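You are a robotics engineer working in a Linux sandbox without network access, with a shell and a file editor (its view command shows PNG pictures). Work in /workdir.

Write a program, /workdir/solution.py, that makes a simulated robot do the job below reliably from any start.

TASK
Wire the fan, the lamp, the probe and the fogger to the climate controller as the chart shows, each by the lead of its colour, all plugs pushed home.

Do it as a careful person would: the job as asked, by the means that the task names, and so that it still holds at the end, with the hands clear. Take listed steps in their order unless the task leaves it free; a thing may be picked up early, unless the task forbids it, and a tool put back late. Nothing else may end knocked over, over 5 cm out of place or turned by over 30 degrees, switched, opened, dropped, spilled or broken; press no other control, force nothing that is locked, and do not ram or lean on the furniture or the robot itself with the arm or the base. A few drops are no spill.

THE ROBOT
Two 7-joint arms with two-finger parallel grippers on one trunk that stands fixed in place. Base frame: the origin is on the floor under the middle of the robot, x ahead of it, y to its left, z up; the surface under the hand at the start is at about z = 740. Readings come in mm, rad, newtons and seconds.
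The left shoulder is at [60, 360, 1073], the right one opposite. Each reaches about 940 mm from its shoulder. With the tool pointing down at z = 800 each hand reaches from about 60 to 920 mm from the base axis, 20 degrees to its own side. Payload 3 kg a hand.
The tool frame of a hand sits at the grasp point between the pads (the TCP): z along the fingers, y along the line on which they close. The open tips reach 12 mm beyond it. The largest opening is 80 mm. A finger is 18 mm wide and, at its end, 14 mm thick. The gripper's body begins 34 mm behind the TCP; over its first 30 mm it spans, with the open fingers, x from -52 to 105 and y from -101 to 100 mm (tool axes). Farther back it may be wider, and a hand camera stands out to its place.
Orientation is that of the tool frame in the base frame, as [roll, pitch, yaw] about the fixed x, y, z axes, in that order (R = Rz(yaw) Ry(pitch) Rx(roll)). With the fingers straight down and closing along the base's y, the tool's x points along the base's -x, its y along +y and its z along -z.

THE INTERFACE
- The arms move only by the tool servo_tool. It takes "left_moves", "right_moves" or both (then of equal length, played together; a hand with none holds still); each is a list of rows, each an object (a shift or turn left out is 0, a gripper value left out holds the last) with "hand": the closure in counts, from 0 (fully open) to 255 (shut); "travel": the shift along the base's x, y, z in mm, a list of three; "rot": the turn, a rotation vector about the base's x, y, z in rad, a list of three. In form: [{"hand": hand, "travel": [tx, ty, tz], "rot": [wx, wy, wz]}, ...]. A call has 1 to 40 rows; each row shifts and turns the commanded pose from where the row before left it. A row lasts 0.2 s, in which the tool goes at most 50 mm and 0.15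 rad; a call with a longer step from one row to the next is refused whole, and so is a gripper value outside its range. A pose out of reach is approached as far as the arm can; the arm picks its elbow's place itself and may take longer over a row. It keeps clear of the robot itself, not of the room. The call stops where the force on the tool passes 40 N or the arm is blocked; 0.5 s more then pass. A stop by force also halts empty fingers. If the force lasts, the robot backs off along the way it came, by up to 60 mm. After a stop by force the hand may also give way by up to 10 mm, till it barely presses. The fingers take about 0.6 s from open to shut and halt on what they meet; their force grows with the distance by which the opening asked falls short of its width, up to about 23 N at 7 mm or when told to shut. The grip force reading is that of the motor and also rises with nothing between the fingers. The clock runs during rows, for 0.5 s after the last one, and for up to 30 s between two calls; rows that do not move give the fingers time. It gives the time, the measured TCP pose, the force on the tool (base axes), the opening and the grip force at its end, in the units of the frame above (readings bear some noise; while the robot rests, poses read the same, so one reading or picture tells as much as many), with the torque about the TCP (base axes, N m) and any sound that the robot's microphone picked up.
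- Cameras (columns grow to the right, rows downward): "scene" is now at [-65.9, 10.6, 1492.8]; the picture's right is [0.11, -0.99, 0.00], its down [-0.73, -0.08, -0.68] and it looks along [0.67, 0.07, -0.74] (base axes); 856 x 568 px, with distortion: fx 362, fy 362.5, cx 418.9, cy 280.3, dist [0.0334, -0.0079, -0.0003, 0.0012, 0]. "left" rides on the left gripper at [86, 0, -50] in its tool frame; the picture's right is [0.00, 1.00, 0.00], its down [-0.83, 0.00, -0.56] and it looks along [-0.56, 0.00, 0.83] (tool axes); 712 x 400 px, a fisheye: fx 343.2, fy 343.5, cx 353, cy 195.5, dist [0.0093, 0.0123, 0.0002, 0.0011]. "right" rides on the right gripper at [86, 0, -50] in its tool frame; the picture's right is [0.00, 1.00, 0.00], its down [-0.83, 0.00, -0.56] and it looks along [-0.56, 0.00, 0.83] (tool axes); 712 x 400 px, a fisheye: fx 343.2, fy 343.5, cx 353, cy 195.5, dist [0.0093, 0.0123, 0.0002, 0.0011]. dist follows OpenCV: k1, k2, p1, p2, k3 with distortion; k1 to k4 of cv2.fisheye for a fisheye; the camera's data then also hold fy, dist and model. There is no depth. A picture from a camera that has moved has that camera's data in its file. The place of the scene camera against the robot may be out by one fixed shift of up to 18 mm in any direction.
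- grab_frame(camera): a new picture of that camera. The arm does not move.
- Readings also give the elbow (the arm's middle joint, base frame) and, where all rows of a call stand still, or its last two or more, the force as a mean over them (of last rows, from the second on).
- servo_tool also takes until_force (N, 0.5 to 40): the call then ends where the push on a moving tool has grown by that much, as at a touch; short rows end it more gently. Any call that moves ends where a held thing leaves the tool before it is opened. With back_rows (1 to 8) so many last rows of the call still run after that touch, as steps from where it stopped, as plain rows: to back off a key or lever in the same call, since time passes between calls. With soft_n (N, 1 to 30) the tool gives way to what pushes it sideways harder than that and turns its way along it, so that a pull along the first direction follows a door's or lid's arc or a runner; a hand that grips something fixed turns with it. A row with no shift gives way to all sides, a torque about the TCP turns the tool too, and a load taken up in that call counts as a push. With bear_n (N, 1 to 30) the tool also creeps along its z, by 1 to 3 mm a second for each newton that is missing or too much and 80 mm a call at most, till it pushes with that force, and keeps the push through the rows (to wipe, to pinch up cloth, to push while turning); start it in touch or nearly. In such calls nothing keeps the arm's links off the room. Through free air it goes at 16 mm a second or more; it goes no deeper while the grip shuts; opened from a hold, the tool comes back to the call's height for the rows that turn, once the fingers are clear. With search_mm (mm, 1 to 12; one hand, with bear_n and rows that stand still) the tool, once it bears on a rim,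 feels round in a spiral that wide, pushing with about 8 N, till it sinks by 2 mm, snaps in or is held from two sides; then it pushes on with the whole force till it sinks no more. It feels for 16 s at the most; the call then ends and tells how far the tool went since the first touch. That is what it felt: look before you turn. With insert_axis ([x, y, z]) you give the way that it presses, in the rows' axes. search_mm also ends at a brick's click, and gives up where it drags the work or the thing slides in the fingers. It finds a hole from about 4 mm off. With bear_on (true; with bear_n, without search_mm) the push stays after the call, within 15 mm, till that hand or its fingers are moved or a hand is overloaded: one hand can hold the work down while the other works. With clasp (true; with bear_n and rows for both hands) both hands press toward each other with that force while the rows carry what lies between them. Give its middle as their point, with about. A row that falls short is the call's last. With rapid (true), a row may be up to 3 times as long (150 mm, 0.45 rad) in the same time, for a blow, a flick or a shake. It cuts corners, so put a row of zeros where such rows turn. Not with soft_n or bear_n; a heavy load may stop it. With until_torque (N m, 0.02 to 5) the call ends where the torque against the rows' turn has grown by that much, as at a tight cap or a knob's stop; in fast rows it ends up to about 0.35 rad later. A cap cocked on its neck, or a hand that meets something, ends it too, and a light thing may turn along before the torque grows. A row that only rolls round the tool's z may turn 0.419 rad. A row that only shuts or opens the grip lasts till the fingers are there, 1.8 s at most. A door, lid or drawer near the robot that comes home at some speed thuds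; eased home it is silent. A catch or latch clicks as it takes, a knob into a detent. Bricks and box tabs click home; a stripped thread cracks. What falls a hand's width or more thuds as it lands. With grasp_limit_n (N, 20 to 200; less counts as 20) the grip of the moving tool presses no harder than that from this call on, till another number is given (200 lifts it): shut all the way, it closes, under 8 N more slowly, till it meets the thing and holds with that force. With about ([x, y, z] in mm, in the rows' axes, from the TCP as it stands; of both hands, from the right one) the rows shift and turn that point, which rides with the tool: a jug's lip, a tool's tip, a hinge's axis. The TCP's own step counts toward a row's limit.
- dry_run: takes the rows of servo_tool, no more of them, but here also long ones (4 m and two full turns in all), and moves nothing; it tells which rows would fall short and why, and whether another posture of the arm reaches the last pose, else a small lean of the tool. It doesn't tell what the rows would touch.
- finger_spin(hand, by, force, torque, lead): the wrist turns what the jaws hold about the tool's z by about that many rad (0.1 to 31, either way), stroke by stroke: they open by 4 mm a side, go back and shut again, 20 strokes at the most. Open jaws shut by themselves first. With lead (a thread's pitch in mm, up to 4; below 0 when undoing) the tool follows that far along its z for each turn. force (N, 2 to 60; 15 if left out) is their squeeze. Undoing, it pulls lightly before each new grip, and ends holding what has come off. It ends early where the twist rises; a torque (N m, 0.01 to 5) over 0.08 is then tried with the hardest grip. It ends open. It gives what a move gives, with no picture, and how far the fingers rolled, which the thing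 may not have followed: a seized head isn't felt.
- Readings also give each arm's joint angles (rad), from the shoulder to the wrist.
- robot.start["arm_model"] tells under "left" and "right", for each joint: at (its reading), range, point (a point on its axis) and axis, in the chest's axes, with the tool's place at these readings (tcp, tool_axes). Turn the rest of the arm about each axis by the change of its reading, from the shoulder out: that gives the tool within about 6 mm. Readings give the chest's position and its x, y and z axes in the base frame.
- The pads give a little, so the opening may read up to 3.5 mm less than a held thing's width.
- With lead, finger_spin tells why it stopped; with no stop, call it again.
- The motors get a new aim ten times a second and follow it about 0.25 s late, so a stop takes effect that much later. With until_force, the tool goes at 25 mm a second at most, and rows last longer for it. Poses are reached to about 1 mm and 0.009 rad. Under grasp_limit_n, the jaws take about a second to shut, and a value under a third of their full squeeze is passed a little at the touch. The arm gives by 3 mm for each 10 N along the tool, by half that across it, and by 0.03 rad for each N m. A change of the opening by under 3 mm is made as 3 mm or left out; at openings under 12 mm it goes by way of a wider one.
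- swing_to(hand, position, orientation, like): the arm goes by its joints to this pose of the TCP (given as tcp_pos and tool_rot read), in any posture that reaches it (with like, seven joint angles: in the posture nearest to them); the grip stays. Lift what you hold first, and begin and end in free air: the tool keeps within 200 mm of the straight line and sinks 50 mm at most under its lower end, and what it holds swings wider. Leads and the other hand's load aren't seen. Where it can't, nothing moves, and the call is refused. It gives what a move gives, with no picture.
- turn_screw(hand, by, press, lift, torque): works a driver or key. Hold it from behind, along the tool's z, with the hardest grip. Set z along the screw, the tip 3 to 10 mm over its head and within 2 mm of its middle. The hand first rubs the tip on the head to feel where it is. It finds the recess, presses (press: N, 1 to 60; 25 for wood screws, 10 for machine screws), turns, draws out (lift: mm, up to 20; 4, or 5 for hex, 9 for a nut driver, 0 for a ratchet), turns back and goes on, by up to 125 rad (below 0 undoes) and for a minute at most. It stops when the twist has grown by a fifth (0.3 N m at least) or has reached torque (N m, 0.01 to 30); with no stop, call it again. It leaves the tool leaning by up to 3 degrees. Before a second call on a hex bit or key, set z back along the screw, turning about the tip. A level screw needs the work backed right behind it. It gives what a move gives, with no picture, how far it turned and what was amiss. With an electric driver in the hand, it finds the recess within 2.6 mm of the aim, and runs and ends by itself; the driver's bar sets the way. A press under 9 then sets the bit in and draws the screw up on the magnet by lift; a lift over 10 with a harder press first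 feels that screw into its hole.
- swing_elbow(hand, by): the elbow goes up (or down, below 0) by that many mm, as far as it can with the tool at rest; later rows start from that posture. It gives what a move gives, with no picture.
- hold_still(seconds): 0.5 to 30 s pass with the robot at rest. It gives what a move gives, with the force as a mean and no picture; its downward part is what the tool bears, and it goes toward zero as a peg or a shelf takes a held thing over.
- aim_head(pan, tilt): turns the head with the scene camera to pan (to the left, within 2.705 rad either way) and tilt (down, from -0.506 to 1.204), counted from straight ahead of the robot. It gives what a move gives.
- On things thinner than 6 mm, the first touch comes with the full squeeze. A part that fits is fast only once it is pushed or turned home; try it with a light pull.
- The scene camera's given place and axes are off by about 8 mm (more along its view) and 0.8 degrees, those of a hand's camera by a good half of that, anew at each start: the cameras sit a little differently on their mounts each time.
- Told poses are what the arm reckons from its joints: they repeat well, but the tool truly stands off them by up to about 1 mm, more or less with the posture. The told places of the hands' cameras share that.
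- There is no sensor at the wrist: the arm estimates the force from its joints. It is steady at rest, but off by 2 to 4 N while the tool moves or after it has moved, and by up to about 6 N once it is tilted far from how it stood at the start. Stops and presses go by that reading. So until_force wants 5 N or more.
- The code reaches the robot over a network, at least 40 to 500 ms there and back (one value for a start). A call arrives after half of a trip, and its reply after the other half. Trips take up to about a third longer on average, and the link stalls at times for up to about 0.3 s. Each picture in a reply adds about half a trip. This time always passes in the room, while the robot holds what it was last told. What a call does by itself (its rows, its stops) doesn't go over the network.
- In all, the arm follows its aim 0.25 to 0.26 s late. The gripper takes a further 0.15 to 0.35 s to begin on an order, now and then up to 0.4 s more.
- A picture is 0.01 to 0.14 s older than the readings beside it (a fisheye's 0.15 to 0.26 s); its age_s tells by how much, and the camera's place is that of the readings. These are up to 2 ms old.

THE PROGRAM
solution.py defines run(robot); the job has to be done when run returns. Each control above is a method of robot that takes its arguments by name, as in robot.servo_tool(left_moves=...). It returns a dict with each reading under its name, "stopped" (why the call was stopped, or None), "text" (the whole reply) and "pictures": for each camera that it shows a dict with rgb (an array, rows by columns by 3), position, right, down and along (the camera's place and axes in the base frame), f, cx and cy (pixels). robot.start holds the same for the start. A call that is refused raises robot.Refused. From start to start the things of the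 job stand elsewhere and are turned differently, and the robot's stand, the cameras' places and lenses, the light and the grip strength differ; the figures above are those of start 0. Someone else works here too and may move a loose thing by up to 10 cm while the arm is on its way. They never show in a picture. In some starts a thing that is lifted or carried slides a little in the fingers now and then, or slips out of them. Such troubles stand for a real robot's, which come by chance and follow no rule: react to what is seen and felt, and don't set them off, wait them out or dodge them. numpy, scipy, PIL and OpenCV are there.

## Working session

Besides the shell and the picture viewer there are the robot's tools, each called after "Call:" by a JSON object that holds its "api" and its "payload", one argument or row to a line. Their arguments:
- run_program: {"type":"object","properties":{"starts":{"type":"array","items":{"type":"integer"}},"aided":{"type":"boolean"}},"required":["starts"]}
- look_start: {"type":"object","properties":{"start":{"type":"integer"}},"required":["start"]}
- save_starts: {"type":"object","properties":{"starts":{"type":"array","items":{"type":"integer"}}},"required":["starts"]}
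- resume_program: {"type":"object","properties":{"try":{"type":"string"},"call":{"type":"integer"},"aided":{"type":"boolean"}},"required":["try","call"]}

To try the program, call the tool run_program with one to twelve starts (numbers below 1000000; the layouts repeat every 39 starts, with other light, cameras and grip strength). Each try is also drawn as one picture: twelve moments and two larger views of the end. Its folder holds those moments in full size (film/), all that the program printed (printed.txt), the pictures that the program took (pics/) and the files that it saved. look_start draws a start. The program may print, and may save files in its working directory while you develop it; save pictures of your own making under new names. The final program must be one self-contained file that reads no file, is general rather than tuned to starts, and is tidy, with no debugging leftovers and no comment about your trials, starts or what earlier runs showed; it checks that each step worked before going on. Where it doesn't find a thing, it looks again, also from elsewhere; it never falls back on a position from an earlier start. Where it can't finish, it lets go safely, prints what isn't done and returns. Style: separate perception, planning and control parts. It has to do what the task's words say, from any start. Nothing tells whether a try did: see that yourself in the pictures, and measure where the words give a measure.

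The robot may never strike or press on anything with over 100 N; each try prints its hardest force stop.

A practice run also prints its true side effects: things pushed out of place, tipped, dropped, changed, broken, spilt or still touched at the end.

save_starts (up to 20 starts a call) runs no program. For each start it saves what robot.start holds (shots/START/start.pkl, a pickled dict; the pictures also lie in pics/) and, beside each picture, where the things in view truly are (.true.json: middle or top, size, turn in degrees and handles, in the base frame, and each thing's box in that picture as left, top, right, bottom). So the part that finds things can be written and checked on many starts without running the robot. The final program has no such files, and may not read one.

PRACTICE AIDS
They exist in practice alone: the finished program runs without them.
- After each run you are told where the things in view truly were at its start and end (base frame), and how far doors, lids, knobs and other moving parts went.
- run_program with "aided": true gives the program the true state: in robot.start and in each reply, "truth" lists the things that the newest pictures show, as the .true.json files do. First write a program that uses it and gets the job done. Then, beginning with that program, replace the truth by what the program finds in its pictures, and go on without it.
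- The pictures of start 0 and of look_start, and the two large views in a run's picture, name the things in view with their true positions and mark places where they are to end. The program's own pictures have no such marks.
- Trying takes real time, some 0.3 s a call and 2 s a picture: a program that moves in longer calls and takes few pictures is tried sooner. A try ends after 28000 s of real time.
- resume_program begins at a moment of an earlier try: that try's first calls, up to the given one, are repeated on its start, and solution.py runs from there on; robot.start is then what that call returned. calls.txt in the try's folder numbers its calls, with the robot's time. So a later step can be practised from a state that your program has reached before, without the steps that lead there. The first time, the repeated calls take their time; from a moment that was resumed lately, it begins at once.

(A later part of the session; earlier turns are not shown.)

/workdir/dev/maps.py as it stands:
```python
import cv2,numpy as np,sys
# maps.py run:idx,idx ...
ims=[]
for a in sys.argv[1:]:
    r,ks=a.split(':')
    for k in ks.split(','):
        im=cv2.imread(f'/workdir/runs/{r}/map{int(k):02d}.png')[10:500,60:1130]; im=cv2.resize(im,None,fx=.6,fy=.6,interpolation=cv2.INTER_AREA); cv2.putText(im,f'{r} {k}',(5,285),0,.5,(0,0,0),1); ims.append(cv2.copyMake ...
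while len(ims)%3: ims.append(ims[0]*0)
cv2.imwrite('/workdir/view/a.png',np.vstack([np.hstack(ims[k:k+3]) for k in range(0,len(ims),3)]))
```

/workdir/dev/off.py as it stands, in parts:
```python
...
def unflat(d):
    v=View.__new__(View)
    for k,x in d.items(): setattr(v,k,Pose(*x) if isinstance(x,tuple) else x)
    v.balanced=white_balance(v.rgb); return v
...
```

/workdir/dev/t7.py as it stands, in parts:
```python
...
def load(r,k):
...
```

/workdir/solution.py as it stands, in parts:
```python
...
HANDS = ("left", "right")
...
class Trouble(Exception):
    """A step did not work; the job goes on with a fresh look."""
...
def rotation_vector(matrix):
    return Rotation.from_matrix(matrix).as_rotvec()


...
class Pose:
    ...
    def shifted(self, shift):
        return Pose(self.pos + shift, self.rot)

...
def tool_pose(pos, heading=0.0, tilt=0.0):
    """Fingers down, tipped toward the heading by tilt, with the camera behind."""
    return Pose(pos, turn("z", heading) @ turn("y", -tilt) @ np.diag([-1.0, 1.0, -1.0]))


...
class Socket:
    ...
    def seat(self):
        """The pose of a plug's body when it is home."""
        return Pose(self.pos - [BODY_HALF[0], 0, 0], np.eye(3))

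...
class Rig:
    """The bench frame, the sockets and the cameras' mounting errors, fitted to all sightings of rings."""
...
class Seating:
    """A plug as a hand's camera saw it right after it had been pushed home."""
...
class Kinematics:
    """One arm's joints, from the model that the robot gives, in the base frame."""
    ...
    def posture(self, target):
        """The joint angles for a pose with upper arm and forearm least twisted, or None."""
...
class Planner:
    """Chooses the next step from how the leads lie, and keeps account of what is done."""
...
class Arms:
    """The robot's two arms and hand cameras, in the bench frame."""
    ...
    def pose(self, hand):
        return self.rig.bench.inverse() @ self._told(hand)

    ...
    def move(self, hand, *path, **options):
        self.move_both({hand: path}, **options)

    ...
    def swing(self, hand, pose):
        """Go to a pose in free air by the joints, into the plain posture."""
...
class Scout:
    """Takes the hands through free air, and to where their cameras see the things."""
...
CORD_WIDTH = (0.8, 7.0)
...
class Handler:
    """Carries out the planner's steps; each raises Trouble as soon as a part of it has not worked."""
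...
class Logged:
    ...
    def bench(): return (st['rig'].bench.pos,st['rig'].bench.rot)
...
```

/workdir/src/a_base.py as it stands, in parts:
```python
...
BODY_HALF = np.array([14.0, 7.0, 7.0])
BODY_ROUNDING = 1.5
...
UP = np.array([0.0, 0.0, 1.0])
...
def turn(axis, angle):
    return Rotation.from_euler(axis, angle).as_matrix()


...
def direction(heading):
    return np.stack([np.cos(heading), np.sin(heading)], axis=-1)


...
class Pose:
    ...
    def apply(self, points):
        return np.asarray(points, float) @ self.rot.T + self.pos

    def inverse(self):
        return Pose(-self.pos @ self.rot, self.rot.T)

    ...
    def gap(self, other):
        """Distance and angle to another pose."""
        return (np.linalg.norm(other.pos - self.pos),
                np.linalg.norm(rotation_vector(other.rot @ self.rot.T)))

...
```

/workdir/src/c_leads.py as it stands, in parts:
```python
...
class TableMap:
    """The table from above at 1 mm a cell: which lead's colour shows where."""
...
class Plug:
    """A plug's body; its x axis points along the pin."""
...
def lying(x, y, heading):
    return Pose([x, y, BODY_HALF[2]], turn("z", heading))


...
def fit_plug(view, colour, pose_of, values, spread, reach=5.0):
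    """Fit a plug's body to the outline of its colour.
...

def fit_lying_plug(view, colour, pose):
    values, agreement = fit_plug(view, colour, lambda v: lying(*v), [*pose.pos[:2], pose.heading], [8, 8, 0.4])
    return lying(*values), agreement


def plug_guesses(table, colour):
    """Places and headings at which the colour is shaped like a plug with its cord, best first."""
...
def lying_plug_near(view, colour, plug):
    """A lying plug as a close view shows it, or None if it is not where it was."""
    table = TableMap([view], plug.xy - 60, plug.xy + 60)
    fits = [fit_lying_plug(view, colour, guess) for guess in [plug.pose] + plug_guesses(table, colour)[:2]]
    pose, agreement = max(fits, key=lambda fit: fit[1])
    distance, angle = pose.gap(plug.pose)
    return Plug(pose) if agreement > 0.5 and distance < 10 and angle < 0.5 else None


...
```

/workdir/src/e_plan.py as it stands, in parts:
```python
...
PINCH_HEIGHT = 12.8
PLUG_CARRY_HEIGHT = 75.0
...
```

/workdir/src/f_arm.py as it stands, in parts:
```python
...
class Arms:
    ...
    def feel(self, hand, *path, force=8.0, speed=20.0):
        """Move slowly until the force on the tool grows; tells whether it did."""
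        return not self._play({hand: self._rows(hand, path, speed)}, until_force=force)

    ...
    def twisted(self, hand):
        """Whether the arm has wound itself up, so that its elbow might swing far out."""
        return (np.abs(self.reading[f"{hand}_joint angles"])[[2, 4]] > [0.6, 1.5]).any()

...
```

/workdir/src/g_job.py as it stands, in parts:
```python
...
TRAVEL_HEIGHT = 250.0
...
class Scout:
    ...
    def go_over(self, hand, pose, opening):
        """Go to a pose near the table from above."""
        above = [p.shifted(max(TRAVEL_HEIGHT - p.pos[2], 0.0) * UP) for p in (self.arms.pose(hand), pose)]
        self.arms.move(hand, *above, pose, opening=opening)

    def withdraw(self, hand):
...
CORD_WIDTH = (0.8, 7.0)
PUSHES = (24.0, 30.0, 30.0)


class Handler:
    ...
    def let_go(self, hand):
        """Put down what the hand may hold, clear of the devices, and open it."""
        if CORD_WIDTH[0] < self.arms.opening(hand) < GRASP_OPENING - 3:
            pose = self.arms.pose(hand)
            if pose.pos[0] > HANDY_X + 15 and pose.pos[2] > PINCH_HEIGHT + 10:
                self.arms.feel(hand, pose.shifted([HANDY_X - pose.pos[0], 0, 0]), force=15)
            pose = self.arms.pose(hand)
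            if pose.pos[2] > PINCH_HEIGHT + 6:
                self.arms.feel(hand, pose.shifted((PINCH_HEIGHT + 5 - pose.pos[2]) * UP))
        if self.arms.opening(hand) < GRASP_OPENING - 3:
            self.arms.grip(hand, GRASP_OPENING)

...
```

```bash
cd /workdir && head -3 runs/027_start85/calls.txt; grep -nE "^ *(228|229|230|231)\b" runs/027_start85/calls.txt | cut -c1-200; cat > dev/x1.py <<'EOF'

def run(robot):
    arms=Arms.__new__(Arms); arms.robot=robot; arms.rig=Rig(); arms.reading=robot.start; arms.sounds=[]; arms.settled=True
    arms.rig.bench=Pose([735,88,740],np.eye(3))
    import pickle
    s0=pickle.load(open('/workdir/shots/0/start.pkl','rb')) if 'arm_model' not in robot.start else robot.start
    chest = Pose(s0["chest position"], np.array(s0["chest axes"]).T)
    arms.kinematics = {hand: Kinematics(s0["arm_model"][hand], chest) for hand in HANDS}
    def J(tag,h='left'): print(tag,np.round(arms.reading[h+'_tcp_pos']),np.round(np.degrees(arms.reading[h+'_joint angles'])).astype(int),np.round(arms.reading[h+'_elbow']))
    scout=Scout(arms)
    J('start')
    goal=tool_pose([-285.5,424.5,83],-np.pi/2)
    print('plain',np.degrees(arms.kinematics['left'].posture(arms.rig.bench@goal)).round(), np.degrees(arms.kinematics['left'].range).round().tolist())
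    a=arms.pose('left'); b=goal.shifted([0,0,167])
    for t in (.25,.5,.75,1):
        arms.move('left',Pose(a.pos+t*(b.pos-a.pos),Rotation.from_rotvec(t*rotation_vector(b.rot@a.rot.T)).as_matrix()@a.rot)); J(t)
    for z in (125,83,42,0): arms.move('left',goal.shifted([0,0,z])); J(z)
    arms.move('left',b); J('up')
    arms.swing('left',b); J('swung')
    for z in (125,83,42,0,-50): arms.move('left',goal.shifted([0,0,z])); J(z)
    arms.move('left',b); J('up')
    arms.move('left',tool_pose([-110,-100,250],-np.pi/2)); J('across')
EOF
cat src/*.py dev/x1.py > solution.py; ls shots | head -3
```

```text
1 2.0 s servo_tool
2 3.6 s hold_still
3 3.7 s grab_frame
228:228 379.3 s grab_frame
229:229 379.5 s grab_frame
230:230 387.4 s servo_tool
231:231 389.0 s hold_still
0
1
10
```

Call:
{"api": "resume_program", "payload": {
  "try": "027_start85",
  "call": 229,
  "aided": true
}}

```text
start 85: the program ran to its end; ended at 409 s after 17 calls; force stops 0; side effects: none; picture: runs/028_start85/film.png
truly, at the start (base frame, mm): blue lead middle [585.0, -233.0, 743.0]; blue plug middle [694.0, -158.0, 747.0], turned -82.0 degrees; blue plug middle [709.0, -277.0, 747.0], turned -82.0 degrees; yellow lead middle [553.0, 9.0, 743.0]; yellow plug middle [642.0, 106.0, 747.0], turned -69.0 degrees; yellow plug middle [684.0, -6.0, 747.0], turned -70.0 degrees; green lead middle [555.0, 389.0, 743.0]; green plug middle [670.0, 459.0, 747.0], turned -85.0 degrees; green plug middle [680.0, 339.0, 747.0], turned -85.0 degrees; red lead middle [546.0, -16.0, 744.0]; red plug middle [666.0, 39.0, 747.0], turned -91.0 degrees; red plug middle [662.0, -81.0, 747.0], turned -91.0 degrees
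truly, at the end (base frame, mm): blue lead middle [520.0, -276.0, 743.0]; blue plug middle [637.0, -233.0, 747.0], turned -102.0 degrees; blue plug middle [636.0, -316.0, 747.0], turned -77.0 degrees; yellow lead middle [619.0, 244.0, 753.0]; yellow plug middle [721.0, 375.0, 772.0], turned -90.0 degrees; yellow plug middle [721.0, 112.0, 771.0], turned -90.0 degrees; green lead middle [521.0, 510.0, 743.0]; green plug middle [637.0, 553.0, 747.0], turned -103.0 degrees; green plug middle [642.0, 464.0, 747.0], turned -79.0 degrees; red lead middle [604.0, -33.0, 755.0]; red plug middle [721.0, 24.0, 772.0], turned -90.0 degrees; red plug middle [721.0, -85.0, 772.0], turned -90.0 degrees
start [ 449.  501. 1040.] [ 26 -17 -42 135 -15  74  -7] [  54.  424. 1393.]
plain [ -21.   10.   -0.  153.    0.   18. -111.] [[-164.0, 164.0], [-99.0, 99.0], [-164.0, 164.0], [6.0, 174.0], [-164.0, 164.0], [-33.0, 179.0], [-209.0, 119.0]]
0.25 [ 450.  504. 1028.] [ 28 -19 -43 138 -19  68 -26] [  43.  433. 1391.]
0.5 [ 450.  506. 1016.] [ 31 -23 -48 142 -24  63 -45] [  31.  449. 1386.]
0.75 [ 449.  509. 1002.] [ 35 -26 -54 145 -28  58 -66] [  19.  469. 1378.]
1 [449. 512. 990.] [ 38 -30 -59 147 -32  53 -87] [   8.  489. 1368.]
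125 [450. 513. 949.] [ 42 -24 -66 150 -32  45 -88] [  37.  483. 1375.]
83 [450. 512. 906.] [ 52 -16 -77 151 -27  36 -92] [  80.  464. 1382.]
42 [449. 513. 865.] [  79  -11 -105  152  -24   27  -94] [ 123.  453. 1380.]
0 [450. 512. 823.] [  97  -19 -126  150  -40   24  -82] [ 145.  499. 1356.]
up [449. 512. 990.] [ 102   28 -123  147   30   53 -133] [ 106.  239. 1373.]
swung [450. 513. 990.] [ -19  -16   -2  149   -1   47 -111] [  54.  361. 1400.]
125 [449. 512. 948.] [ -19  -11   -3  151   -1   39 -111] [  79.  370. 1399.]
83 [449. 513. 906.] [ -19   -5   -3  153   -1   32 -111] [ 113.  382. 1395.]
42 [450. 513. 865.] [ -19    2   -3  153    0   25 -112] [ 147.  394. 1386.]
0 [449. 512. 823.] [ -19   10   -3  153    1   18 -112] [ 186.  406. 1371.]
-50 [450. 512. 773.] [ -20   19   -1  151    3   10 -114] [ 231.  424. 1344.]
up [449. 512. 990.] [ -19  -16   -2  149   -1   47 -111] [  53.  361. 1400.]
across [624. -13. 990.] [ 14  28  23  93 -12  61 -49] [ 263.  275. 1315.]
```

```bash
cd /workdir && cat dev/t11.py && python dev/t11.py 027_start85:near07 027_start85:near08 027_start85:near09 027_start85:near11 027_start85:near12 027_start85:near13 027_start85:near14
```

```text
exec(open('/workdir/dev/off.py').read())
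ims=[]
for a in sys.argv[1:]:
    r,n=a.split(':'); d=pickle.load(open(f'/workdir/runs/{r}/{n}.pkl','rb')); v=unflat(d['view'])
    lab=colour_labels(v.balanced); 
    im=v.rgb.copy(); im2=np.where(lab[...,None]>=0,PAL[lab],v.rgb*0.6)
    c=v.project(v.gripper.apply([0,0,10]) if 'held' in n else Pose(*d['pose']).pos).astype(int)
    y0=int(np.clip(c[1]-110,0,180)); x0=int(np.clip(c[0]-110,0,490))
    ims.append(np.vstack([im[y0:y0+220,x0:x0+220],im2[y0:y0+220,x0:x0+220]]))
save(np.hstack(ims),'a',1.6)
```

View /workdir/view/a.png

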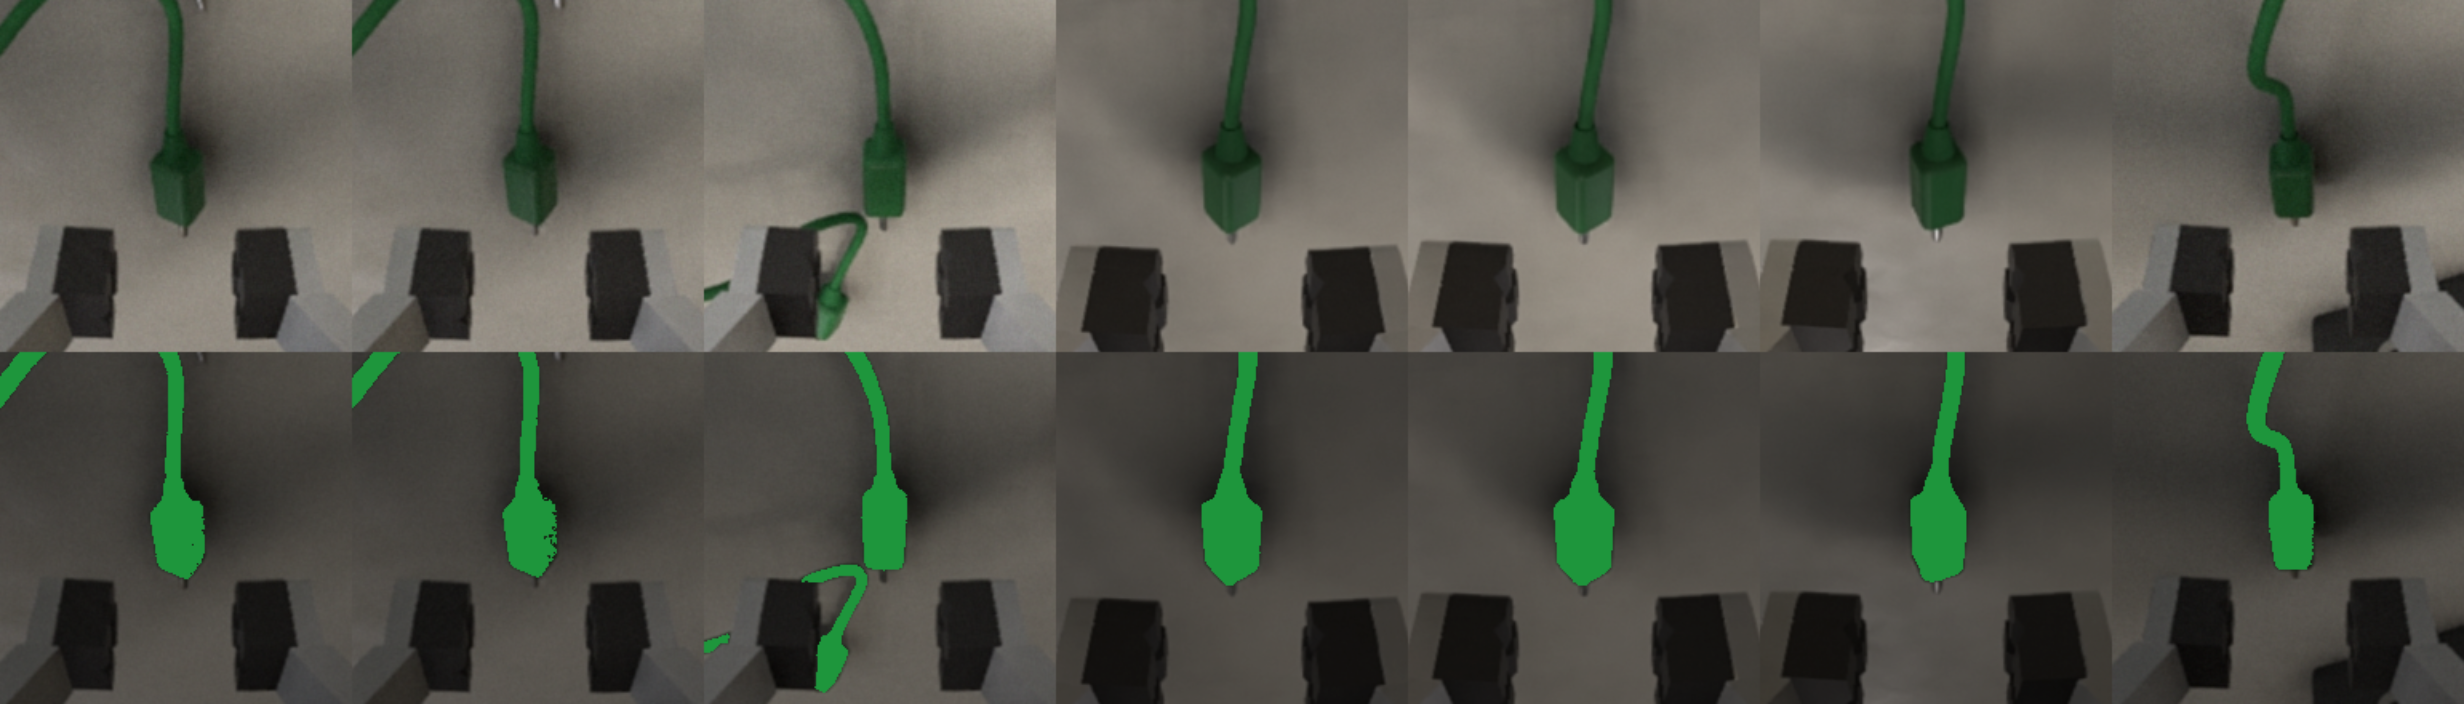

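```bash
cd /workdir && python - <<'EOF'
def sub(path, old, new):
    s=open(path).read(); assert s.count(old)==1,(path,old,s.count(old)); open(path,'w').write(s.replace(old,new))
c='src/c_leads.py'
sub(c,'''def fit_lying_plug(view, colour, pose):
    values, agreement = fit_plug(view, colour, lambda v: lying(*v), [*pose.pos[:2], pose.heading], [8, 8, 0.4])
    return lying(*values), agreement
''','''def fit_lying_plug(view, colour, pose, roll=0.0):
    """Fit a plug that lies flat, or on a long edge if it is rolled; the pose is given without the roll."""
    rise = (BODY_HALF[2] - BODY_ROUNDING) * (np.abs(direction(roll)).sum() - 1) * UP
    rolled = Pose(rise, turn("x", roll))
    values, agreement = fit_plug(view, colour, lambda v: lying(*v) @ rolled, [*pose.pos[:2], pose.heading], [8, 8, 0.4])
    return lying(*values).shifted(rise), agreement
''')
sub(c,'''    table = TableMap([view], plug.xy - 60, plug.xy + 60)
    fits = [fit_lying_plug(view, colour, guess) for guess in [plug.pose] + plug_guesses(table, colour)[:2]]
    pose, agreement = max(fits, key=lambda fit: fit[1])
    distance, angle = pose.gap(plug.pose)
    return Plug(pose) if agreement > 0.5 and distance < 10 and angle < 0.5 else None
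''','''    guesses = [plug.pose] + plug_guesses(TableMap([view], plug.xy - 60, plug.xy + 60), colour)[:2]
    for rolls in ([0], [-25, 25, 45]):
        fits = [fit_lying_plug(view, colour, guess, roll) for guess in guesses for roll in np.radians(rolls)]
        pose, agreement = max(fits, key=lambda fit: fit[1])
        distance, angle = pose.gap(plug.pose)
        if agreement > 0.5 and distance < 10 and angle < 0.5:
            return Plug(pose)
    return None
''')
g='src/g_job.py'
sub(g,'''        """Go to a pose near the table from above."""
        above = [p.shifted(max(TRAVEL_HEIGHT - p.pos[2], 0.0) * UP) for p in (self.arms.pose(hand), pose)]
        self.arms.move(hand, *above, pose, opening=opening)
''','''        """Go to a pose near the table from above, with the arm in its plain posture."""
        above = [p.shifted(max(TRAVEL_HEIGHT - p.pos[2], 0.0) * UP) for p in (self.arms.pose(hand), pose)]
        self.arms.move(hand, *above, opening=opening)
        if self.arms.twisted(hand):
            self.arms.swing(hand, above[-1])
        self.arms.move(hand, pose)
''')
sub(g,'''            pose = self.arms.pose(hand)
            if pose.pos[2] > PINCH_HEIGHT + 6:
                self.arms.feel(hand, pose.shifted((PINCH_HEIGHT + 5 - pose.pos[2]) * UP))
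''','''            pose = self.arms.pose(hand)
            drop = pose.pos[2] - PINCH_HEIGHT - 5
            back = max(min(drop - PLUG_CARRY_HEIGHT, pose.pos[0] - NEAREST_X), 0.0)
            if drop > 1:
                self.arms.feel(hand, pose.shifted([-back, 0, -drop]))
''')
sub(g,'''        """Put down what the hand may hold, clear of the devices, and open it."""''','''        """Put down what the hand may hold, clear of the devices and a hanging lead stretched out, and open it."""''')
sub(g,'''PUSHES = (24.0, 30.0, 30.0)
''','''PUSHES = (24.0, 30.0, 30.0)
NEAREST_X = -320.0
''')
EOF
./build.sh; awk 'length>120 {print FILENAME": "FNR": "length}' src/*.py; cat dev/off.py; cat > dev/t17.py <<'EOF'
exec(open('/workdir/dev/off.py').read())
for a in sys.argv[1:]:
    r,n=a.split(':'); d=pickle.load(open(f'/workdir/runs/{r}/{n}.pkl','rb')); v=unflat(d['view']); p=Pose(*d['pose'])
    B=Pose(*d['bench']); ts=[B.inverse().apply(t['centre']) for t in d['truth'] if t['name']==d['colour']+' plug']
    t=min(ts,key=lambda t:np.linalg.norm(t-p.pos))
    q=lying_plug_near(v,d['colour'],Plug(p))
    print(a,[round(float(fit_lying_plug(v,d['colour'],p,np.radians(r))[1]),2) for r in (0,-25,25,45)],q and (q.pose.apply([2,0,0])-t)@q.pose.rot)
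EOF
python dev/t17.py 027_start85:near07 027_start85:near08 027_start85:near09 027_start85:near11 027_start85:near12 027_start85:near13 027_start85:near14
```

```text
import json,glob,os,pickle,sys,time
src=''.join(open(f).read() for f in sorted(glob.glob('/workdir/src/*.py')))
exec(compile(src,'src','exec'))
np.set_printoptions(precision=1,suppress=True,linewidth=200)
def loadview(path,opening=80):
    path=path.replace('.png',''); d=json.load(open(path+'.json')); d['rgb']=cv2.imread(path+'.png')[:,:,::-1].copy()
    R=Rotation.from_matrix(np.array([d['right'],d['down'],d['along']]).T).as_matrix()
    M=Pose([86,0,-50],Rotation.from_matrix(np.array([[0,1,0],[-.827,0,-.562],[-.562,0,.827]]).T).as_matrix())
    return View('left' if 'left' in os.path.basename(path) else 'right',d,Pose(d['position'],R)@M.inverse(),opening)
def save(im,name='a',sc=1):
    im=np.clip(im,0,255).astype(np.uint8)
    if im.ndim==3: im=im[:,:,::-1]
    cv2.imwrite(f'/workdir/view/{name}.png',cv2.resize(im,None,fx=sc,fy=sc,interpolation=cv2.INTER_LINEAR if sc>=1 else cv2.INTER_AREA))

def unflat(d):
    v=View.__new__(View)
    for k,x in d.items(): setattr(v,k,Pose(*x) if isinstance(x,tuple) else x)
    v.balanced=white_balance(v.rgb); return v
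PAL=np.array([[220,40,40],[230,190,20],[30,150,60],[40,80,220],[200,200,200]])
def draw(table,leads,sc=1):
    im=PAL[table.labels].astype(np.uint8); im[~table.seen]=120
    im=cv2.resize(im,None,fx=sc,fy=sc,interpolation=cv2.INTER_NEAREST)
    px=lambda p:((np.asarray(p)[...,:2]-table.low+.5)[...,::-1]*sc).round().astype(np.int32)
    for l in leads:
        if len(l.cord): cv2.polylines(im,[px(l.cord)],False,(0,0,0) if l.whole else (255,0,255),1)
        for p in l.plugs: cv2.polylines(im,[px(p.pose.apply([[-14,-7,0],[14,-7,0],[24,0,0],[14,7,0],[-14,7,0]]))],True,(255,255,255) if p.socket else (0,0,0),1)
    return im[::-1,::-1]
def offline_planner(d,start=0):
    st=pickle.load(open(f'/workdir/shots/{start}/start.pkl','rb'))
    class R: pass
    r=R(); r.start=st; rig=Rig(); rig.bench=Pose(*d['bench']); arms=Arms(r,rig)
    targets={c:[Socket(p,abs(p[1])<100) for p in ps] for c,ps in d['targets'].items()}
    return Planner(arms.reaches,targets),targets,arms
027_start85:near07 [0.37, 0.67, 0.71, 0.48] [-0.7  1.  -1.2]
027_start85:near08 [0.43, 0.62, 0.64, 0.54] [-0.8  1.2 -1.2]
027_start85:near09 [0.78, 0.26, 0.3, 0.26] [-1.9  0.6  0. ]
027_start85:near11 [0.41, 0.67, 0.64, 0.46] [ 0.3 -0.1 -1.2]
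027_start85:near12 [0.37, 0.73, 0.64, 0.39] [ 0.2  0.1 -1.2]
027_start85:near13 [0.57, 0.6, 0.44, 0.35] [ 1.4  0.6 -2. ]
027_start85:near14 [0.72, 0.3, 0.33, 0.24] [-1.1  0.4 -1. ]
```

```bash
cd /workdir && cat > dev/mkresume.py <<'EOF'
"""mkresume.py RUN mapNo [extra.py] : solution.py that goes on from that map's call"""
exec(open('/workdir/dev/off.py').read())
r,k=sys.argv[1],int(sys.argv[2]); d=pickle.load(open(f'/workdir/runs/{r}/map{k:02d}.pkl','rb'))
B=Pose(*d['bench']); mounts={}
for v in map(unflat,d['views']):
    m=v.told.inverse()@B@v.pose; mounts[v.hand]=(m.pos.tolist(),m.rot.tolist())
st=pickle.load(open('/workdir/shots/0/start.pkl','rb'))
import json
J=lambda o:json.dumps(o,default=lambda a:a.tolist())
code=f'''
_S={J({k:st[k] for k in ('arm_model','chest position','chest axes')})}
_B={J([B.pos,B.rot])}; _M={J(mounts)}; _T={J(d['targets'])}; _H={J(d['home'])}
def _targets(s):
    s.rig.bench=Pose(_B[0],np.array(_B[1])); s.rig.mounts={{h:Pose(m[0],np.array(m[1])) for h,m in _M.items()}}
    return {{c:[Socket(np.array(p),abs(p[1])<100,c) for p in ps] for c,ps in _T.items()}}
Scout.find_targets=_targets
_pi=Planner.__init__
def _init(s,*a):
    _pi(s,*a)
    s.home={{x:Seating(s.serving[x][0],c,Plug(x.seat().shifted([-1,0,0]),x)) for c,p in s.targets.items() for x in p if any(abs(x.pos[1]-y)<5 for y in _H)}}
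Planner.__init__=_init
_run1=run
def run(robot):
    for k,v in _S.items(): robot.start.setdefault(k,v)
    robot.start.update({{k:v for k,v in robot.hold_still(seconds=0.5).items()}})
    _run1(robot)
'''
extra=''.join(open(f).read() for f in sys.argv[3:])
open('/workdir/solution.py','w').write(src+open('/workdir/dev/dbg.py').read()+extra+open('/workdir/dev/hooks.py').read()+code)
EOF
python dev/mkresume.py 027_start85 17 && python -m py_compile solution.py && echo ok
```

```text
ok
```

Call:
{"api": "resume_program", "payload": {
  "try": "027_start85",
  "call": 461,
  "aided": true
}}

```text
start 85: the program crashed; ended at 860 s after 0 calls; force stops 0; side effects: none; picture: runs/029_start85/film.png
truly, at the start (base frame, mm): blue lead middle [585.0, -233.0, 743.0]; blue plug middle [694.0, -158.0, 747.0], turned -82.0 degrees; blue plug middle [709.0, -277.0, 747.0], turned -82.0 degrees; yellow lead middle [553.0, 9.0, 743.0]; yellow plug middle [642.0, 106.0, 747.0], turned -69.0 degrees; yellow plug middle [684.0, -6.0, 747.0], turned -70.0 degrees; green lead middle [555.0, 389.0, 743.0]; green plug middle [670.0, 459.0, 747.0], turned -85.0 degrees; green plug middle [680.0, 339.0, 747.0], turned -85.0 degrees; red lead middle [546.0, -16.0, 744.0]; red plug middle [666.0, 39.0, 747.0], turned -91.0 degrees; red plug middle [662.0, -81.0, 747.0], turned -91.0 degrees
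truly, at the end (base frame, mm): blue lead middle [603.0, 214.0, 755.0]; blue plug middle [721.0, 265.0, 772.0], turned -90.0 degrees; blue plug middle [721.0, 156.0, 771.0], turned -90.0 degrees; yellow lead middle [619.0, 243.0, 753.0]; yellow plug middle [721.0, 375.0, 772.0], turned -90.0 degrees; yellow plug middle [721.0, 112.0, 771.0], turned -90.0 degrees; green lead middle [641.0, 291.0, 762.0]; green plug middle [520.0, 331.0, 751.0], turned -35.0 degrees; green plug middle [597.0, 293.0, 748.0], turned -163.0 degrees; red lead middle [604.0, -29.0, 755.0]; red plug middle [721.0, 24.0, 772.0], turned -90.0 degrees; red plug middle [721.0, -85.0, 772.0], turned -90.0 degrees
<frozen runpy>", line 98, in _run_module_code
  File "<frozen runpy>", line 88, in _run_code
  File "solution.py", line 1842, in <module>
    _S={"arm_model": {"left": {"at": [0.11746, -0.28554, 0.15376, 2.34607, 0.04712, 1.07896, 0.24766], "range": [[-2.86234, 2.86234], [-1.72788, 1.72788], [-2.86234, 2.86234], [0.10472, 3.03687], [-2.86234, 2.86234], [-0.57596, 3.12414], [-3.64774, 2.07694]], "point": [[60.0, 360.0, 0.0], [60.0, 360.0, 0.0], [-28.4, 370.4, 303.2], [47.8, 348.7, 326.2], [413.2, 254.4, 217.3], [413.2, 254.4, 217.3], [498.6, 233.4, 110.2]], "axis": [[0.0, 0.0, -1.0], [0.1172, 0.9931, 0.0], [0.2798, -0.033, -0.9595], [0.2618, 0.9642, 0.0432], [-0.8556, 0.2111, 0.4727], [0.2404, 0.9707, 0.0016], [0.0001, -0.0017, 1.0]], "slides": [false, false, false, false, false, false, false], "tcp": [498.6, 233.6, 10.2], "tool_axes": [[-1.0, -0.0048, 0.0001], [-0.0048, 1.0, 0.0017], [-0.0001, 0.0017, -1.0]]}, "right": {"at": [0.16319, -0.2138, 0.12287, 2.25113, 0.02897, 1.10357, 0.27053], "range": [[-2.86234, 2.86234], [-1.72788, 1.72788], [-2.86234, 2.86234], [0.10472, 3.03687], [-2.86234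, 2.86234], [-0.57596, 3.12414], [-3.64774, 2.07694]], "point": [[60.0, -360.0, 0.0], [60.0, -360.0, 0.0], [-6.1, -370.9, 308.8], [71.2, -347.9, 326.2], [436.7, -244.3, 226.6], [436.7, -244.3, 226.6], [521.4, -220.8, 119.5]], "axis": [[0.0, 0.0, 1.0], [-0.1624, 0.9867, 0.0], [-0.2093, -0.0345, 0.9772], [-0.2793, 0.9598, -0.026], [0.8602, 0.2381, -0.451], [-0.2668, 0.9637, -0.0001], [-0.0006, -0.0003, -1.0]], "slides": [false, false, false, false, false, false, false], "tcp": [521.4, -220.8, 19.5], "tool_axes": [[-1.0, 0.0005, 0.0006], [0.0005, 1.0, -0.0003], [-0.0006, -0.0003, -1.0]]}}, "chest position": [-0.0, 0.1, 1073.0], "chest axes": [[1.0, -0.0002, 0.0], [0.0002, 1.0, 0.0], [0.0, 0.0, 1.0]]}
                                                                                                                                                                                                                                                                                                                                                                                                                                                                                                                                                                                                                                         ^^^^^
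NameError: name 'false' is not defined. Did you mean: 'False'?
```

```bash
cd /workdir && sed -i 's/^J=lambda o:.*/J=lambda o:repr(json.loads(json.dumps(o,default=lambda a:a.tolist())))/' dev/mkresume.py && python dev/mkresume.py 027_start85 17 && python -c "import solution" && rm -rf __pycache__ && echo ok
```

```text
ok
```

Call:
{"api": "resume_program", "payload": {
  "try": "027_start85",
  "call": 461,
  "aided": true
}}

```text
start 85: the program ran to its end; ended at 911 s after 30 calls; force stops 0; side effects: none; picture: runs/030_start85/film.png
truly, at the start (base frame, mm): blue lead middle [585.0, -233.0, 743.0]; blue plug middle [694.0, -158.0, 747.0], turned -82.0 degrees; blue plug middle [709.0, -277.0, 747.0], turned -82.0 degrees; yellow lead middle [553.0, 9.0, 743.0]; yellow plug middle [642.0, 106.0, 747.0], turned -69.0 degrees; yellow plug middle [684.0, -6.0, 747.0], turned -70.0 degrees; green lead middle [555.0, 389.0, 743.0]; green plug middle [670.0, 459.0, 747.0], turned -85.0 degrees; green plug middle [680.0, 339.0, 747.0], turned -85.0 degrees; red lead middle [546.0, -16.0, 744.0]; red plug middle [666.0, 39.0, 747.0], turned -91.0 degrees; red plug middle [662.0, -81.0, 747.0], turned -91.0 degrees
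truly, at the end (base frame, mm): blue lead middle [603.0, 211.0, 754.0]; blue plug middle [721.0, 264.0, 772.0], turned -88.0 degrees; blue plug middle [721.0, 156.0, 771.0], turned -90.0 degrees; yellow lead middle [619.0, 245.0, 753.0]; yellow plug middle [721.0, 375.0, 772.0], turned -90.0 degrees; yellow plug middle [721.0, 112.0, 772.0], turned -90.0 degrees; green lead middle [652.0, 211.0, 765.0]; green plug middle [620.0, 132.0, 750.0], turned 45.0 degrees; green plug middle [598.0, 292.0, 748.0], turned -159.0 degrees; red lead middle [604.0, -29.0, 755.0]; red plug middle [721.0, 24.0, 772.0], turned -90.0 degrees; red plug middle [721.0, -85.0, 772.0], turned -90.0 degrees
Not done: the green lead is not home in the controller socket green.
Not done: the green lead is not home in the device socket green.
mG n | elbow 436 swings 0 [] holds None
```

```bash
cd /workdir && grep -E "^## " runs/030_start85/log.txt | cut -c1-200; python dev/maps.py 030_start85:1,2; ls runs/030_start85/pics | tail -8
```

```text
## [1] call 8 views 4 plan 1.2s move left green [-213.2  244.1] 147 grip 1 -> [-115.     1.5] 57 | r20 y20 g02w<b b20
## over -0.9 -0.5 -0.7 -0.9 -1.0 -1.0
## near green (array([ 5.3, -3.9,  0. ]), -1.8, 0.74) err [-5.6 -1.1 -4.  90.5]
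## [2] call 29 views 4 plan 2.1s none | r20 y20 g02w b20
## over -0.5 -0.4 -1.2 -1.0 -1.2 -1.3
## !! Not done: the green lead is not home in the controller socket green.
## !! Not done: the green lead is not home in the device socket green.
542_left.json
542_left.png
543_right.json
543_right.png
546_left.json
546_left.png
547_right.json
547_right.png
```

View /workdir/view/a.png

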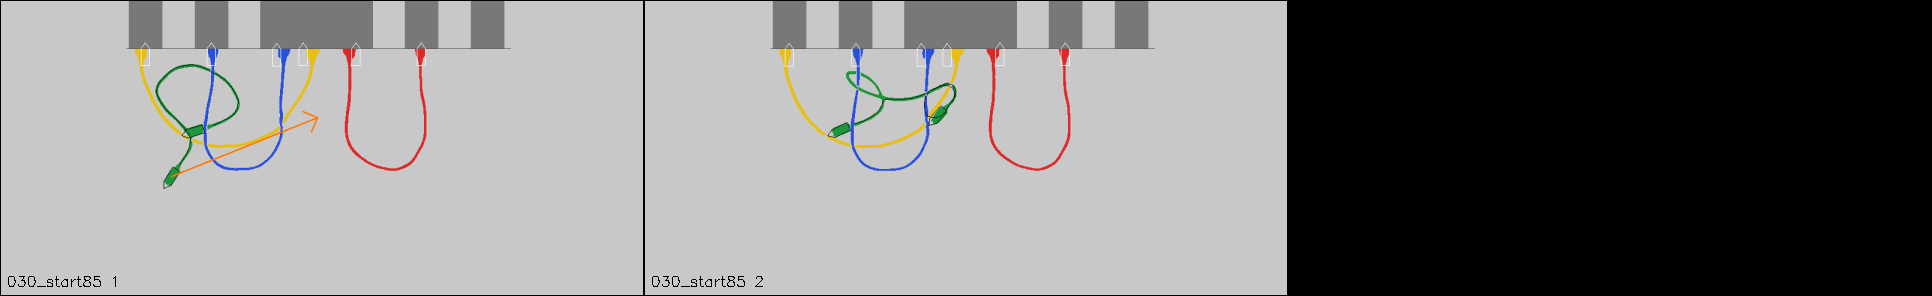

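View /workdir/runs/030_start85/film.png

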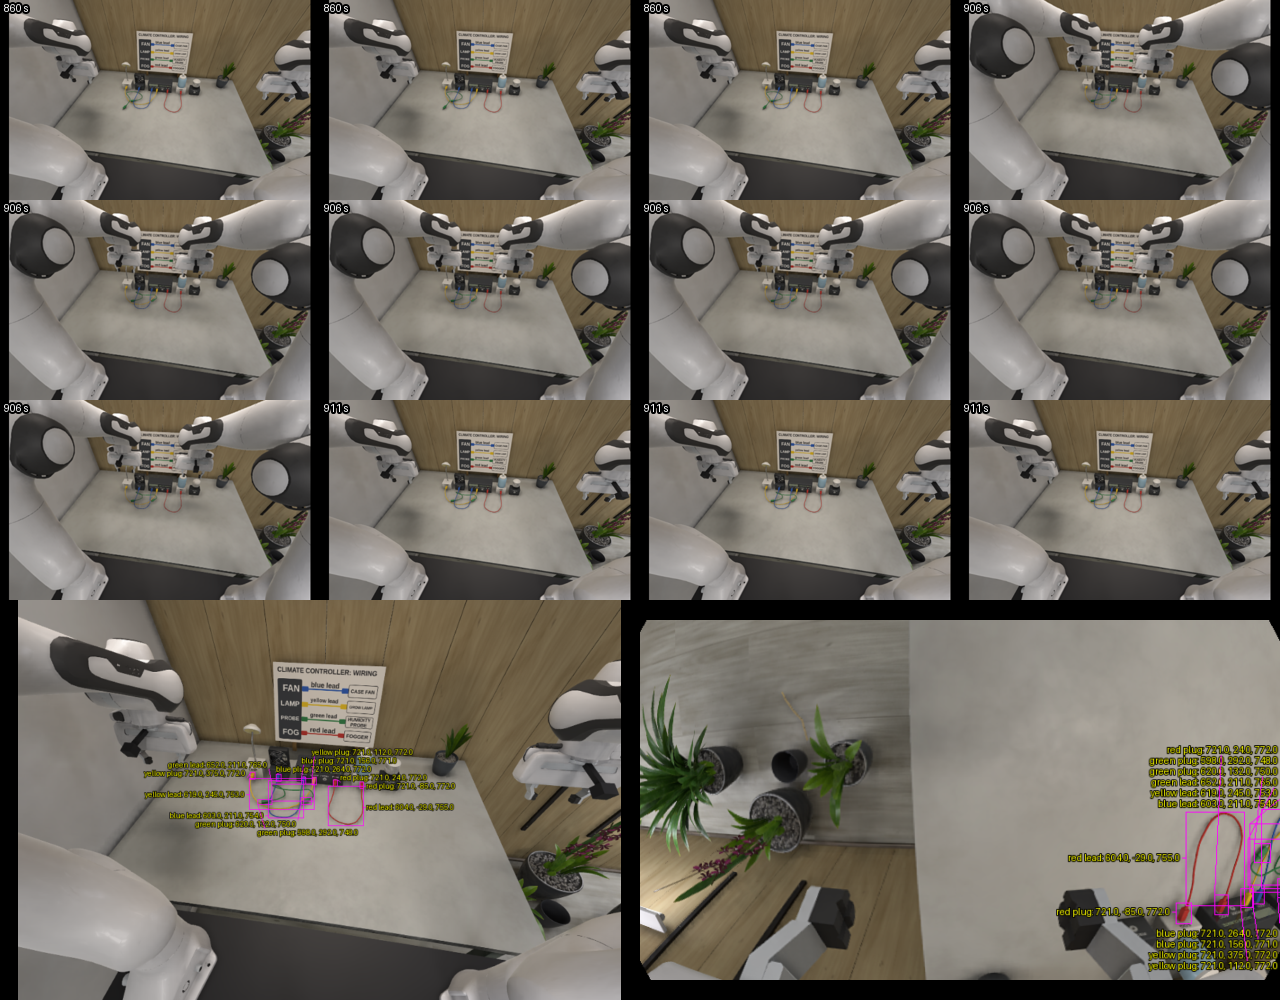

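```bash
cd /workdir && python dev/mkresume.py 027_start85 8 && echo ok
```

```text
ok
```

Call:
{"api": "resume_program", "payload": {
  "try": "027_start85",
  "call": 229,
  "aided": true
}}

```text
start 85: the program ran to its end; ended at 883 s after 282 calls; force stops 0; side effects: none; picture: runs/031_start85/film.png
truly, at the start (base frame, mm): blue lead middle [585.0, -233.0, 743.0]; blue plug middle [694.0, -158.0, 747.0], turned -82.0 degrees; blue plug middle [709.0, -277.0, 747.0], turned -82.0 degrees; yellow lead middle [553.0, 9.0, 743.0]; yellow plug middle [642.0, 106.0, 747.0], turned -69.0 degrees; yellow plug middle [684.0, -6.0, 747.0], turned -70.0 degrees; green lead middle [555.0, 389.0, 743.0]; green plug middle [670.0, 459.0, 747.0], turned -85.0 degrees; green plug middle [680.0, 339.0, 747.0], turned -85.0 degrees; red lead middle [546.0, -16.0, 744.0]; red plug middle [666.0, 39.0, 747.0], turned -91.0 degrees; red plug middle [662.0, -81.0, 747.0], turned -91.0 degrees
truly, at the end (base frame, mm): blue lead middle [604.0, 214.0, 755.0]; blue plug middle [721.0, 265.0, 772.0], turned -90.0 degrees; blue plug middle [721.0, 156.0, 772.0], turned -90.0 degrees; yellow lead middle [619.0, 243.0, 753.0]; yellow plug middle [721.0, 375.0, 772.0], turned -90.0 degrees; yellow plug middle [721.0, 112.0, 772.0], turned -90.0 degrees; green lead middle [618.0, -64.0, 758.0]; green plug middle [723.0, 68.0, 772.0], turned -90.0 degrees; green plug middle [723.0, -195.0, 772.0], turned -90.0 degrees; red lead middle [605.0, -32.0, 753.0]; red plug middle [721.0, 24.0, 772.0], turned -90.0 degrees; red plug middle [721.0, -85.0, 772.0], turned -90.0 degrees
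All four leads are wired.
bG bG wG wG pB bB wB wB n+ | elbow 495 swings 1 [] holds [0.0, 1.8, 2.1, 0.2, 0.1, 0.5, 0.2, -0.1]
```

```bash
cd /workdir && cat > dev/force_fail.py <<'EOF'

_ch=Handler._check_hold; _n=[0]
def _ch1(s,hand,width):
    _ch(s,hand,width)
    if width is CORD_WIDTH and s.arms.pose(hand).pos[2]>150:
        _n[0]+=1
        if _n[0] in (1,3,5): raise Trouble("forced")
Handler._check_hold=_ch1
EOF
cat src/*.py dev/dbg.py dev/force_fail.py dev/hooks.py > solution.py && python -c "import solution" && rm -rf __pycache__ && echo ok
```

```text
ok
```

Call:
{"api": "run_program", "payload": {
  "starts": [85,86,87,88],
  "aided": true
}}

```text
start 85: the program ran to its end; ended at 809 s after 468 calls; force stops 0; side effects: none; picture: runs/032_start85/film.png
truly, at the start (base frame, mm): blue lead middle [585.0, -233.0, 743.0]; blue plug middle [694.0, -158.0, 747.0], turned -82.0 degrees; blue plug middle [709.0, -277.0, 747.0], turned -82.0 degrees; yellow lead middle [553.0, 9.0, 743.0]; yellow plug middle [642.0, 106.0, 747.0], turned -69.0 degrees; yellow plug middle [684.0, -6.0, 747.0], turned -70.0 degrees; green lead middle [555.0, 389.0, 743.0]; green plug middle [670.0, 459.0, 747.0], turned -85.0 degrees; green plug middle [680.0, 339.0, 747.0], turned -85.0 degrees; red lead middle [546.0, -16.0, 744.0]; red plug middle [666.0, 39.0, 747.0], turned -91.0 degrees; red plug middle [662.0, -81.0, 747.0], turned -91.0 degrees
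truly, at the end (base frame, mm): blue lead middle [606.0, 213.0, 752.0]; blue plug middle [721.0, 265.0, 772.0], turned -90.0 degrees; blue plug middle [721.0, 156.0, 772.0], turned -90.0 degrees; yellow lead middle [619.0, 244.0, 756.0]; yellow plug middle [721.0, 375.0, 772.0], turned -90.0 degrees; yellow plug middle [721.0, 112.0, 772.0], turned -90.0 degrees; green lead middle [619.0, -64.0, 757.0]; green plug middle [723.0, 68.0, 772.0], turned -90.0 degrees; green plug middle [723.0, -195.0, 772.0], turned -90.0 degrees; red lead middle [605.0, -31.0, 754.0]; red plug middle [721.0, 24.0, 772.0], turned -90.0 degrees; red plug middle [721.0, -85.0, 772.0], turned -90.0 degrees
green lead, park: forced
blue lead, bring: forced
green lead, bring: forced
All four leads are wired.
pG pB bB wB wB wR wR bY wY wY bG wG wG n+ | elbow 459 swings 1 [] holds [0.1, 0.5, -0.3, 0.0, 0.2, -0.5, -0.2, 0.6]

start 86: the program ran to its end; ended at 1180 s after 670 calls; force stops 0; side effects: none; picture: runs/032_start86/film.png
truly, at the start (base frame, mm): blue lead middle [515.0, -281.0, 743.0]; blue plug middle [578.0, -164.0, 747.0], turned -55.0 degrees; blue plug middle [646.0, -263.0, 747.0], turned -55.0 degrees; yellow lead middle [515.0, 140.0, 744.0]; yellow plug middle [641.0, 178.0, 747.0], turned -100.0 degrees; yellow plug middle [620.0, 60.0, 747.0], turned -100.0 degrees; green lead middle [532.0, 348.0, 743.0]; green plug middle [666.0, 353.0, 747.0], turned -115.0 degrees; green plug middle [616.0, 244.0, 747.0], turned -115.0 degrees; red lead middle [516.0, 36.0, 743.0]; red plug middle [624.0, 112.0, 747.0], turned -82.0 degrees; red plug middle [640.0, -7.0, 747.0], turned -82.0 degrees
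truly, at the end (base frame, mm): blue lead middle [604.0, 163.0, 754.0]; blue plug middle [721.0, 215.0, 772.0], turned -90.0 degrees; blue plug middle [721.0, 106.0, 772.0], turned -90.0 degrees; yellow lead middle [622.0, 192.0, 759.0]; yellow plug middle [721.0, 324.0, 772.0], turned -88.0 degrees; yellow plug middle [721.0, 62.0, 772.0], turned -90.0 degrees; green lead middle [622.0, -113.0, 760.0]; green plug middle [723.0, 18.0, 772.0], turned -90.0 degrees; green plug middle [723.0, -245.0, 771.0], turned -90.0 degrees; red lead middle [604.0, -76.0, 754.0]; red plug middle [721.0, -26.0, 772.0], turned -90.0 degrees; red plug middle [720.0, -134.0, 772.0], turned -93.0 degrees
yellow lead, park: forced
green lead, park: forced
yellow lead, bring: it is not held well, with the fingers 0.0 mm apart
yellow lead, bring: it is not held well, with the fingers 0.0 mm apart
green lead, bring: it is not held well, with the fingers 0.0 mm apart
green lead, bring: it is not held well, with the fingers 0.0 mm apart
yellow lead, park: it is not held well, with the fingers 0.0 mm apart
yellow lead, park: it is not held well, with the fingers 0.0 mm apart
green lead, bring: it is not held well, with the fingers 0.0 mm apart
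green lead, bring: it is not held well, with the fingers 0.0 mm apart
green lead, park: it is not held well, with the fingers 0.0 mm apart
green lead, park: it is not held well, with the fingers 0.0 mm apart
All four leads are wired.
pY wR wR bB wB wB pG bY bY bG bG pY pY mY wY wY bG bG pG pG mG wG mG wG n+ | elbow 488 swings 6 [] holds [0.7, -0.2, 0.3, 0.1, 0.7, -0.1, 0.0, 0.1]

start 87: the program ran to its end; ended at 980 s after 474 calls; force stops 0; side effects: none; picture: runs/032_start87/film.png
truly, at the start (base frame, mm): blue lead middle [563.0, -147.0, 743.0]; blue plug middle [695.0, -133.0, 747.0], turned -111.0 degrees; blue plug middle [652.0, -244.0, 747.0], turned -111.0 degrees; yellow lead middle [619.0, 170.0, 743.0]; yellow plug middle [728.0, 221.0, 747.0], turned -81.0 degrees; yellow plug middle [747.0, 103.0, 747.0], turned -81.0 degrees; green lead middle [481.0, 288.0, 743.0]; green plug middle [615.0, 286.0, 747.0], turned -117.0 degrees; green plug middle [560.0, 179.0, 747.0], turned -117.0 degrees; red lead middle [553.0, -43.0, 744.0]; red plug middle [657.0, 36.0, 747.0], turned -78.0 degrees; red plug middle [682.0, -82.0, 747.0], turned -85.0 degrees
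truly, at the end (base frame, mm): blue lead middle [656.0, 213.0, 753.0]; blue plug middle [771.0, 265.0, 772.0], turned -90.0 degrees; blue plug middle [771.0, 156.0, 772.0], turned -90.0 degrees; yellow lead middle [670.0, 254.0, 753.0]; yellow plug middle [771.0, 375.0, 772.0], turned -90.0 degrees; yellow plug middle [770.0, 112.0, 771.0], turned -90.0 degrees; green lead middle [668.0, -64.0, 757.0]; green plug middle [773.0, 68.0, 772.0], turned -90.0 degrees; green plug middle [773.0, -195.0, 772.0], turned -91.0 degrees; red lead middle [655.0, -33.0, 753.0]; red plug middle [771.0, 24.0, 772.0], turned -90.0 degrees; red plug middle [771.0, -85.0, 772.0], turned -90.0 degrees
green lead, park: forced
blue lead, bring: forced
green lead, bring: forced
All four leads are wired.
pG wY wY bR wR wR bB wB wB bG bG wG wG n+ | elbow 407 swings 2 [] holds [0.2, 0.2, -0.3, 0.3, 0.3, -0.1, -1.4, 0.5]

start 88: the program ran to its end; ended at 842 s after 468 calls; force stops 0; side effects: none; picture: runs/032_start88/film.png
truly, at the start (base frame, mm): blue lead middle [521.0, -128.0, 744.0]; blue plug middle [633.0, -54.0, 747.0], turned -83.0 degrees; blue plug middle [643.0, -174.0, 747.0], turned -83.0 degrees; yellow lead middle [498.0, 156.0, 743.0]; yellow plug middle [622.0, 201.0, 747.0], turned -96.0 degrees; yellow plug middle [608.0, 82.0, 747.0], turned -97.0 degrees; green lead middle [517.0, 202.0, 744.0]; green plug middle [643.0, 253.0, 747.0], turned -95.0 degrees; green plug middle [630.0, 134.0, 747.0], turned -96.0 degrees; red lead middle [540.0, -16.0, 743.0]; red plug middle [671.0, 6.0, 747.0], turned -107.0 degrees; red plug middle [633.0, -109.0, 747.0], turned -103.0 degrees
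truly, at the end (base frame, mm): blue lead middle [606.0, 163.0, 755.0]; blue plug middle [721.0, 215.0, 772.0], turned -90.0 degrees; blue plug middle [721.0, 106.0, 772.0], turned -90.0 degrees; yellow lead middle [620.0, 194.0, 752.0]; yellow plug middle [721.0, 325.0, 772.0], turned -90.0 degrees; yellow plug middle [721.0, 62.0, 772.0], turned -90.0 degrees; green lead middle [618.0, -115.0, 758.0]; green plug middle [723.0, 18.0, 772.0], turned -90.0 degrees; green plug middle [723.0, -245.0, 772.0], turned -90.0 degrees; red lead middle [605.0, -83.0, 753.0]; red plug middle [721.0, -26.0, 771.0], turned -90.0 degrees; red plug middle [721.0, -135.0, 772.0], turned -90.0 degrees
blue lead, park: forced
yellow lead, bring: forced
blue lead, bring: forced
All four leads are wired.
pB wR wR bG bY wY wY bG wG wG bB wB wB n+ | elbow 425 swings 2 [] holds [-0.6, -0.0, 0.1, -0.2, -0.4, -0.2, -0.1, 0.4]
```

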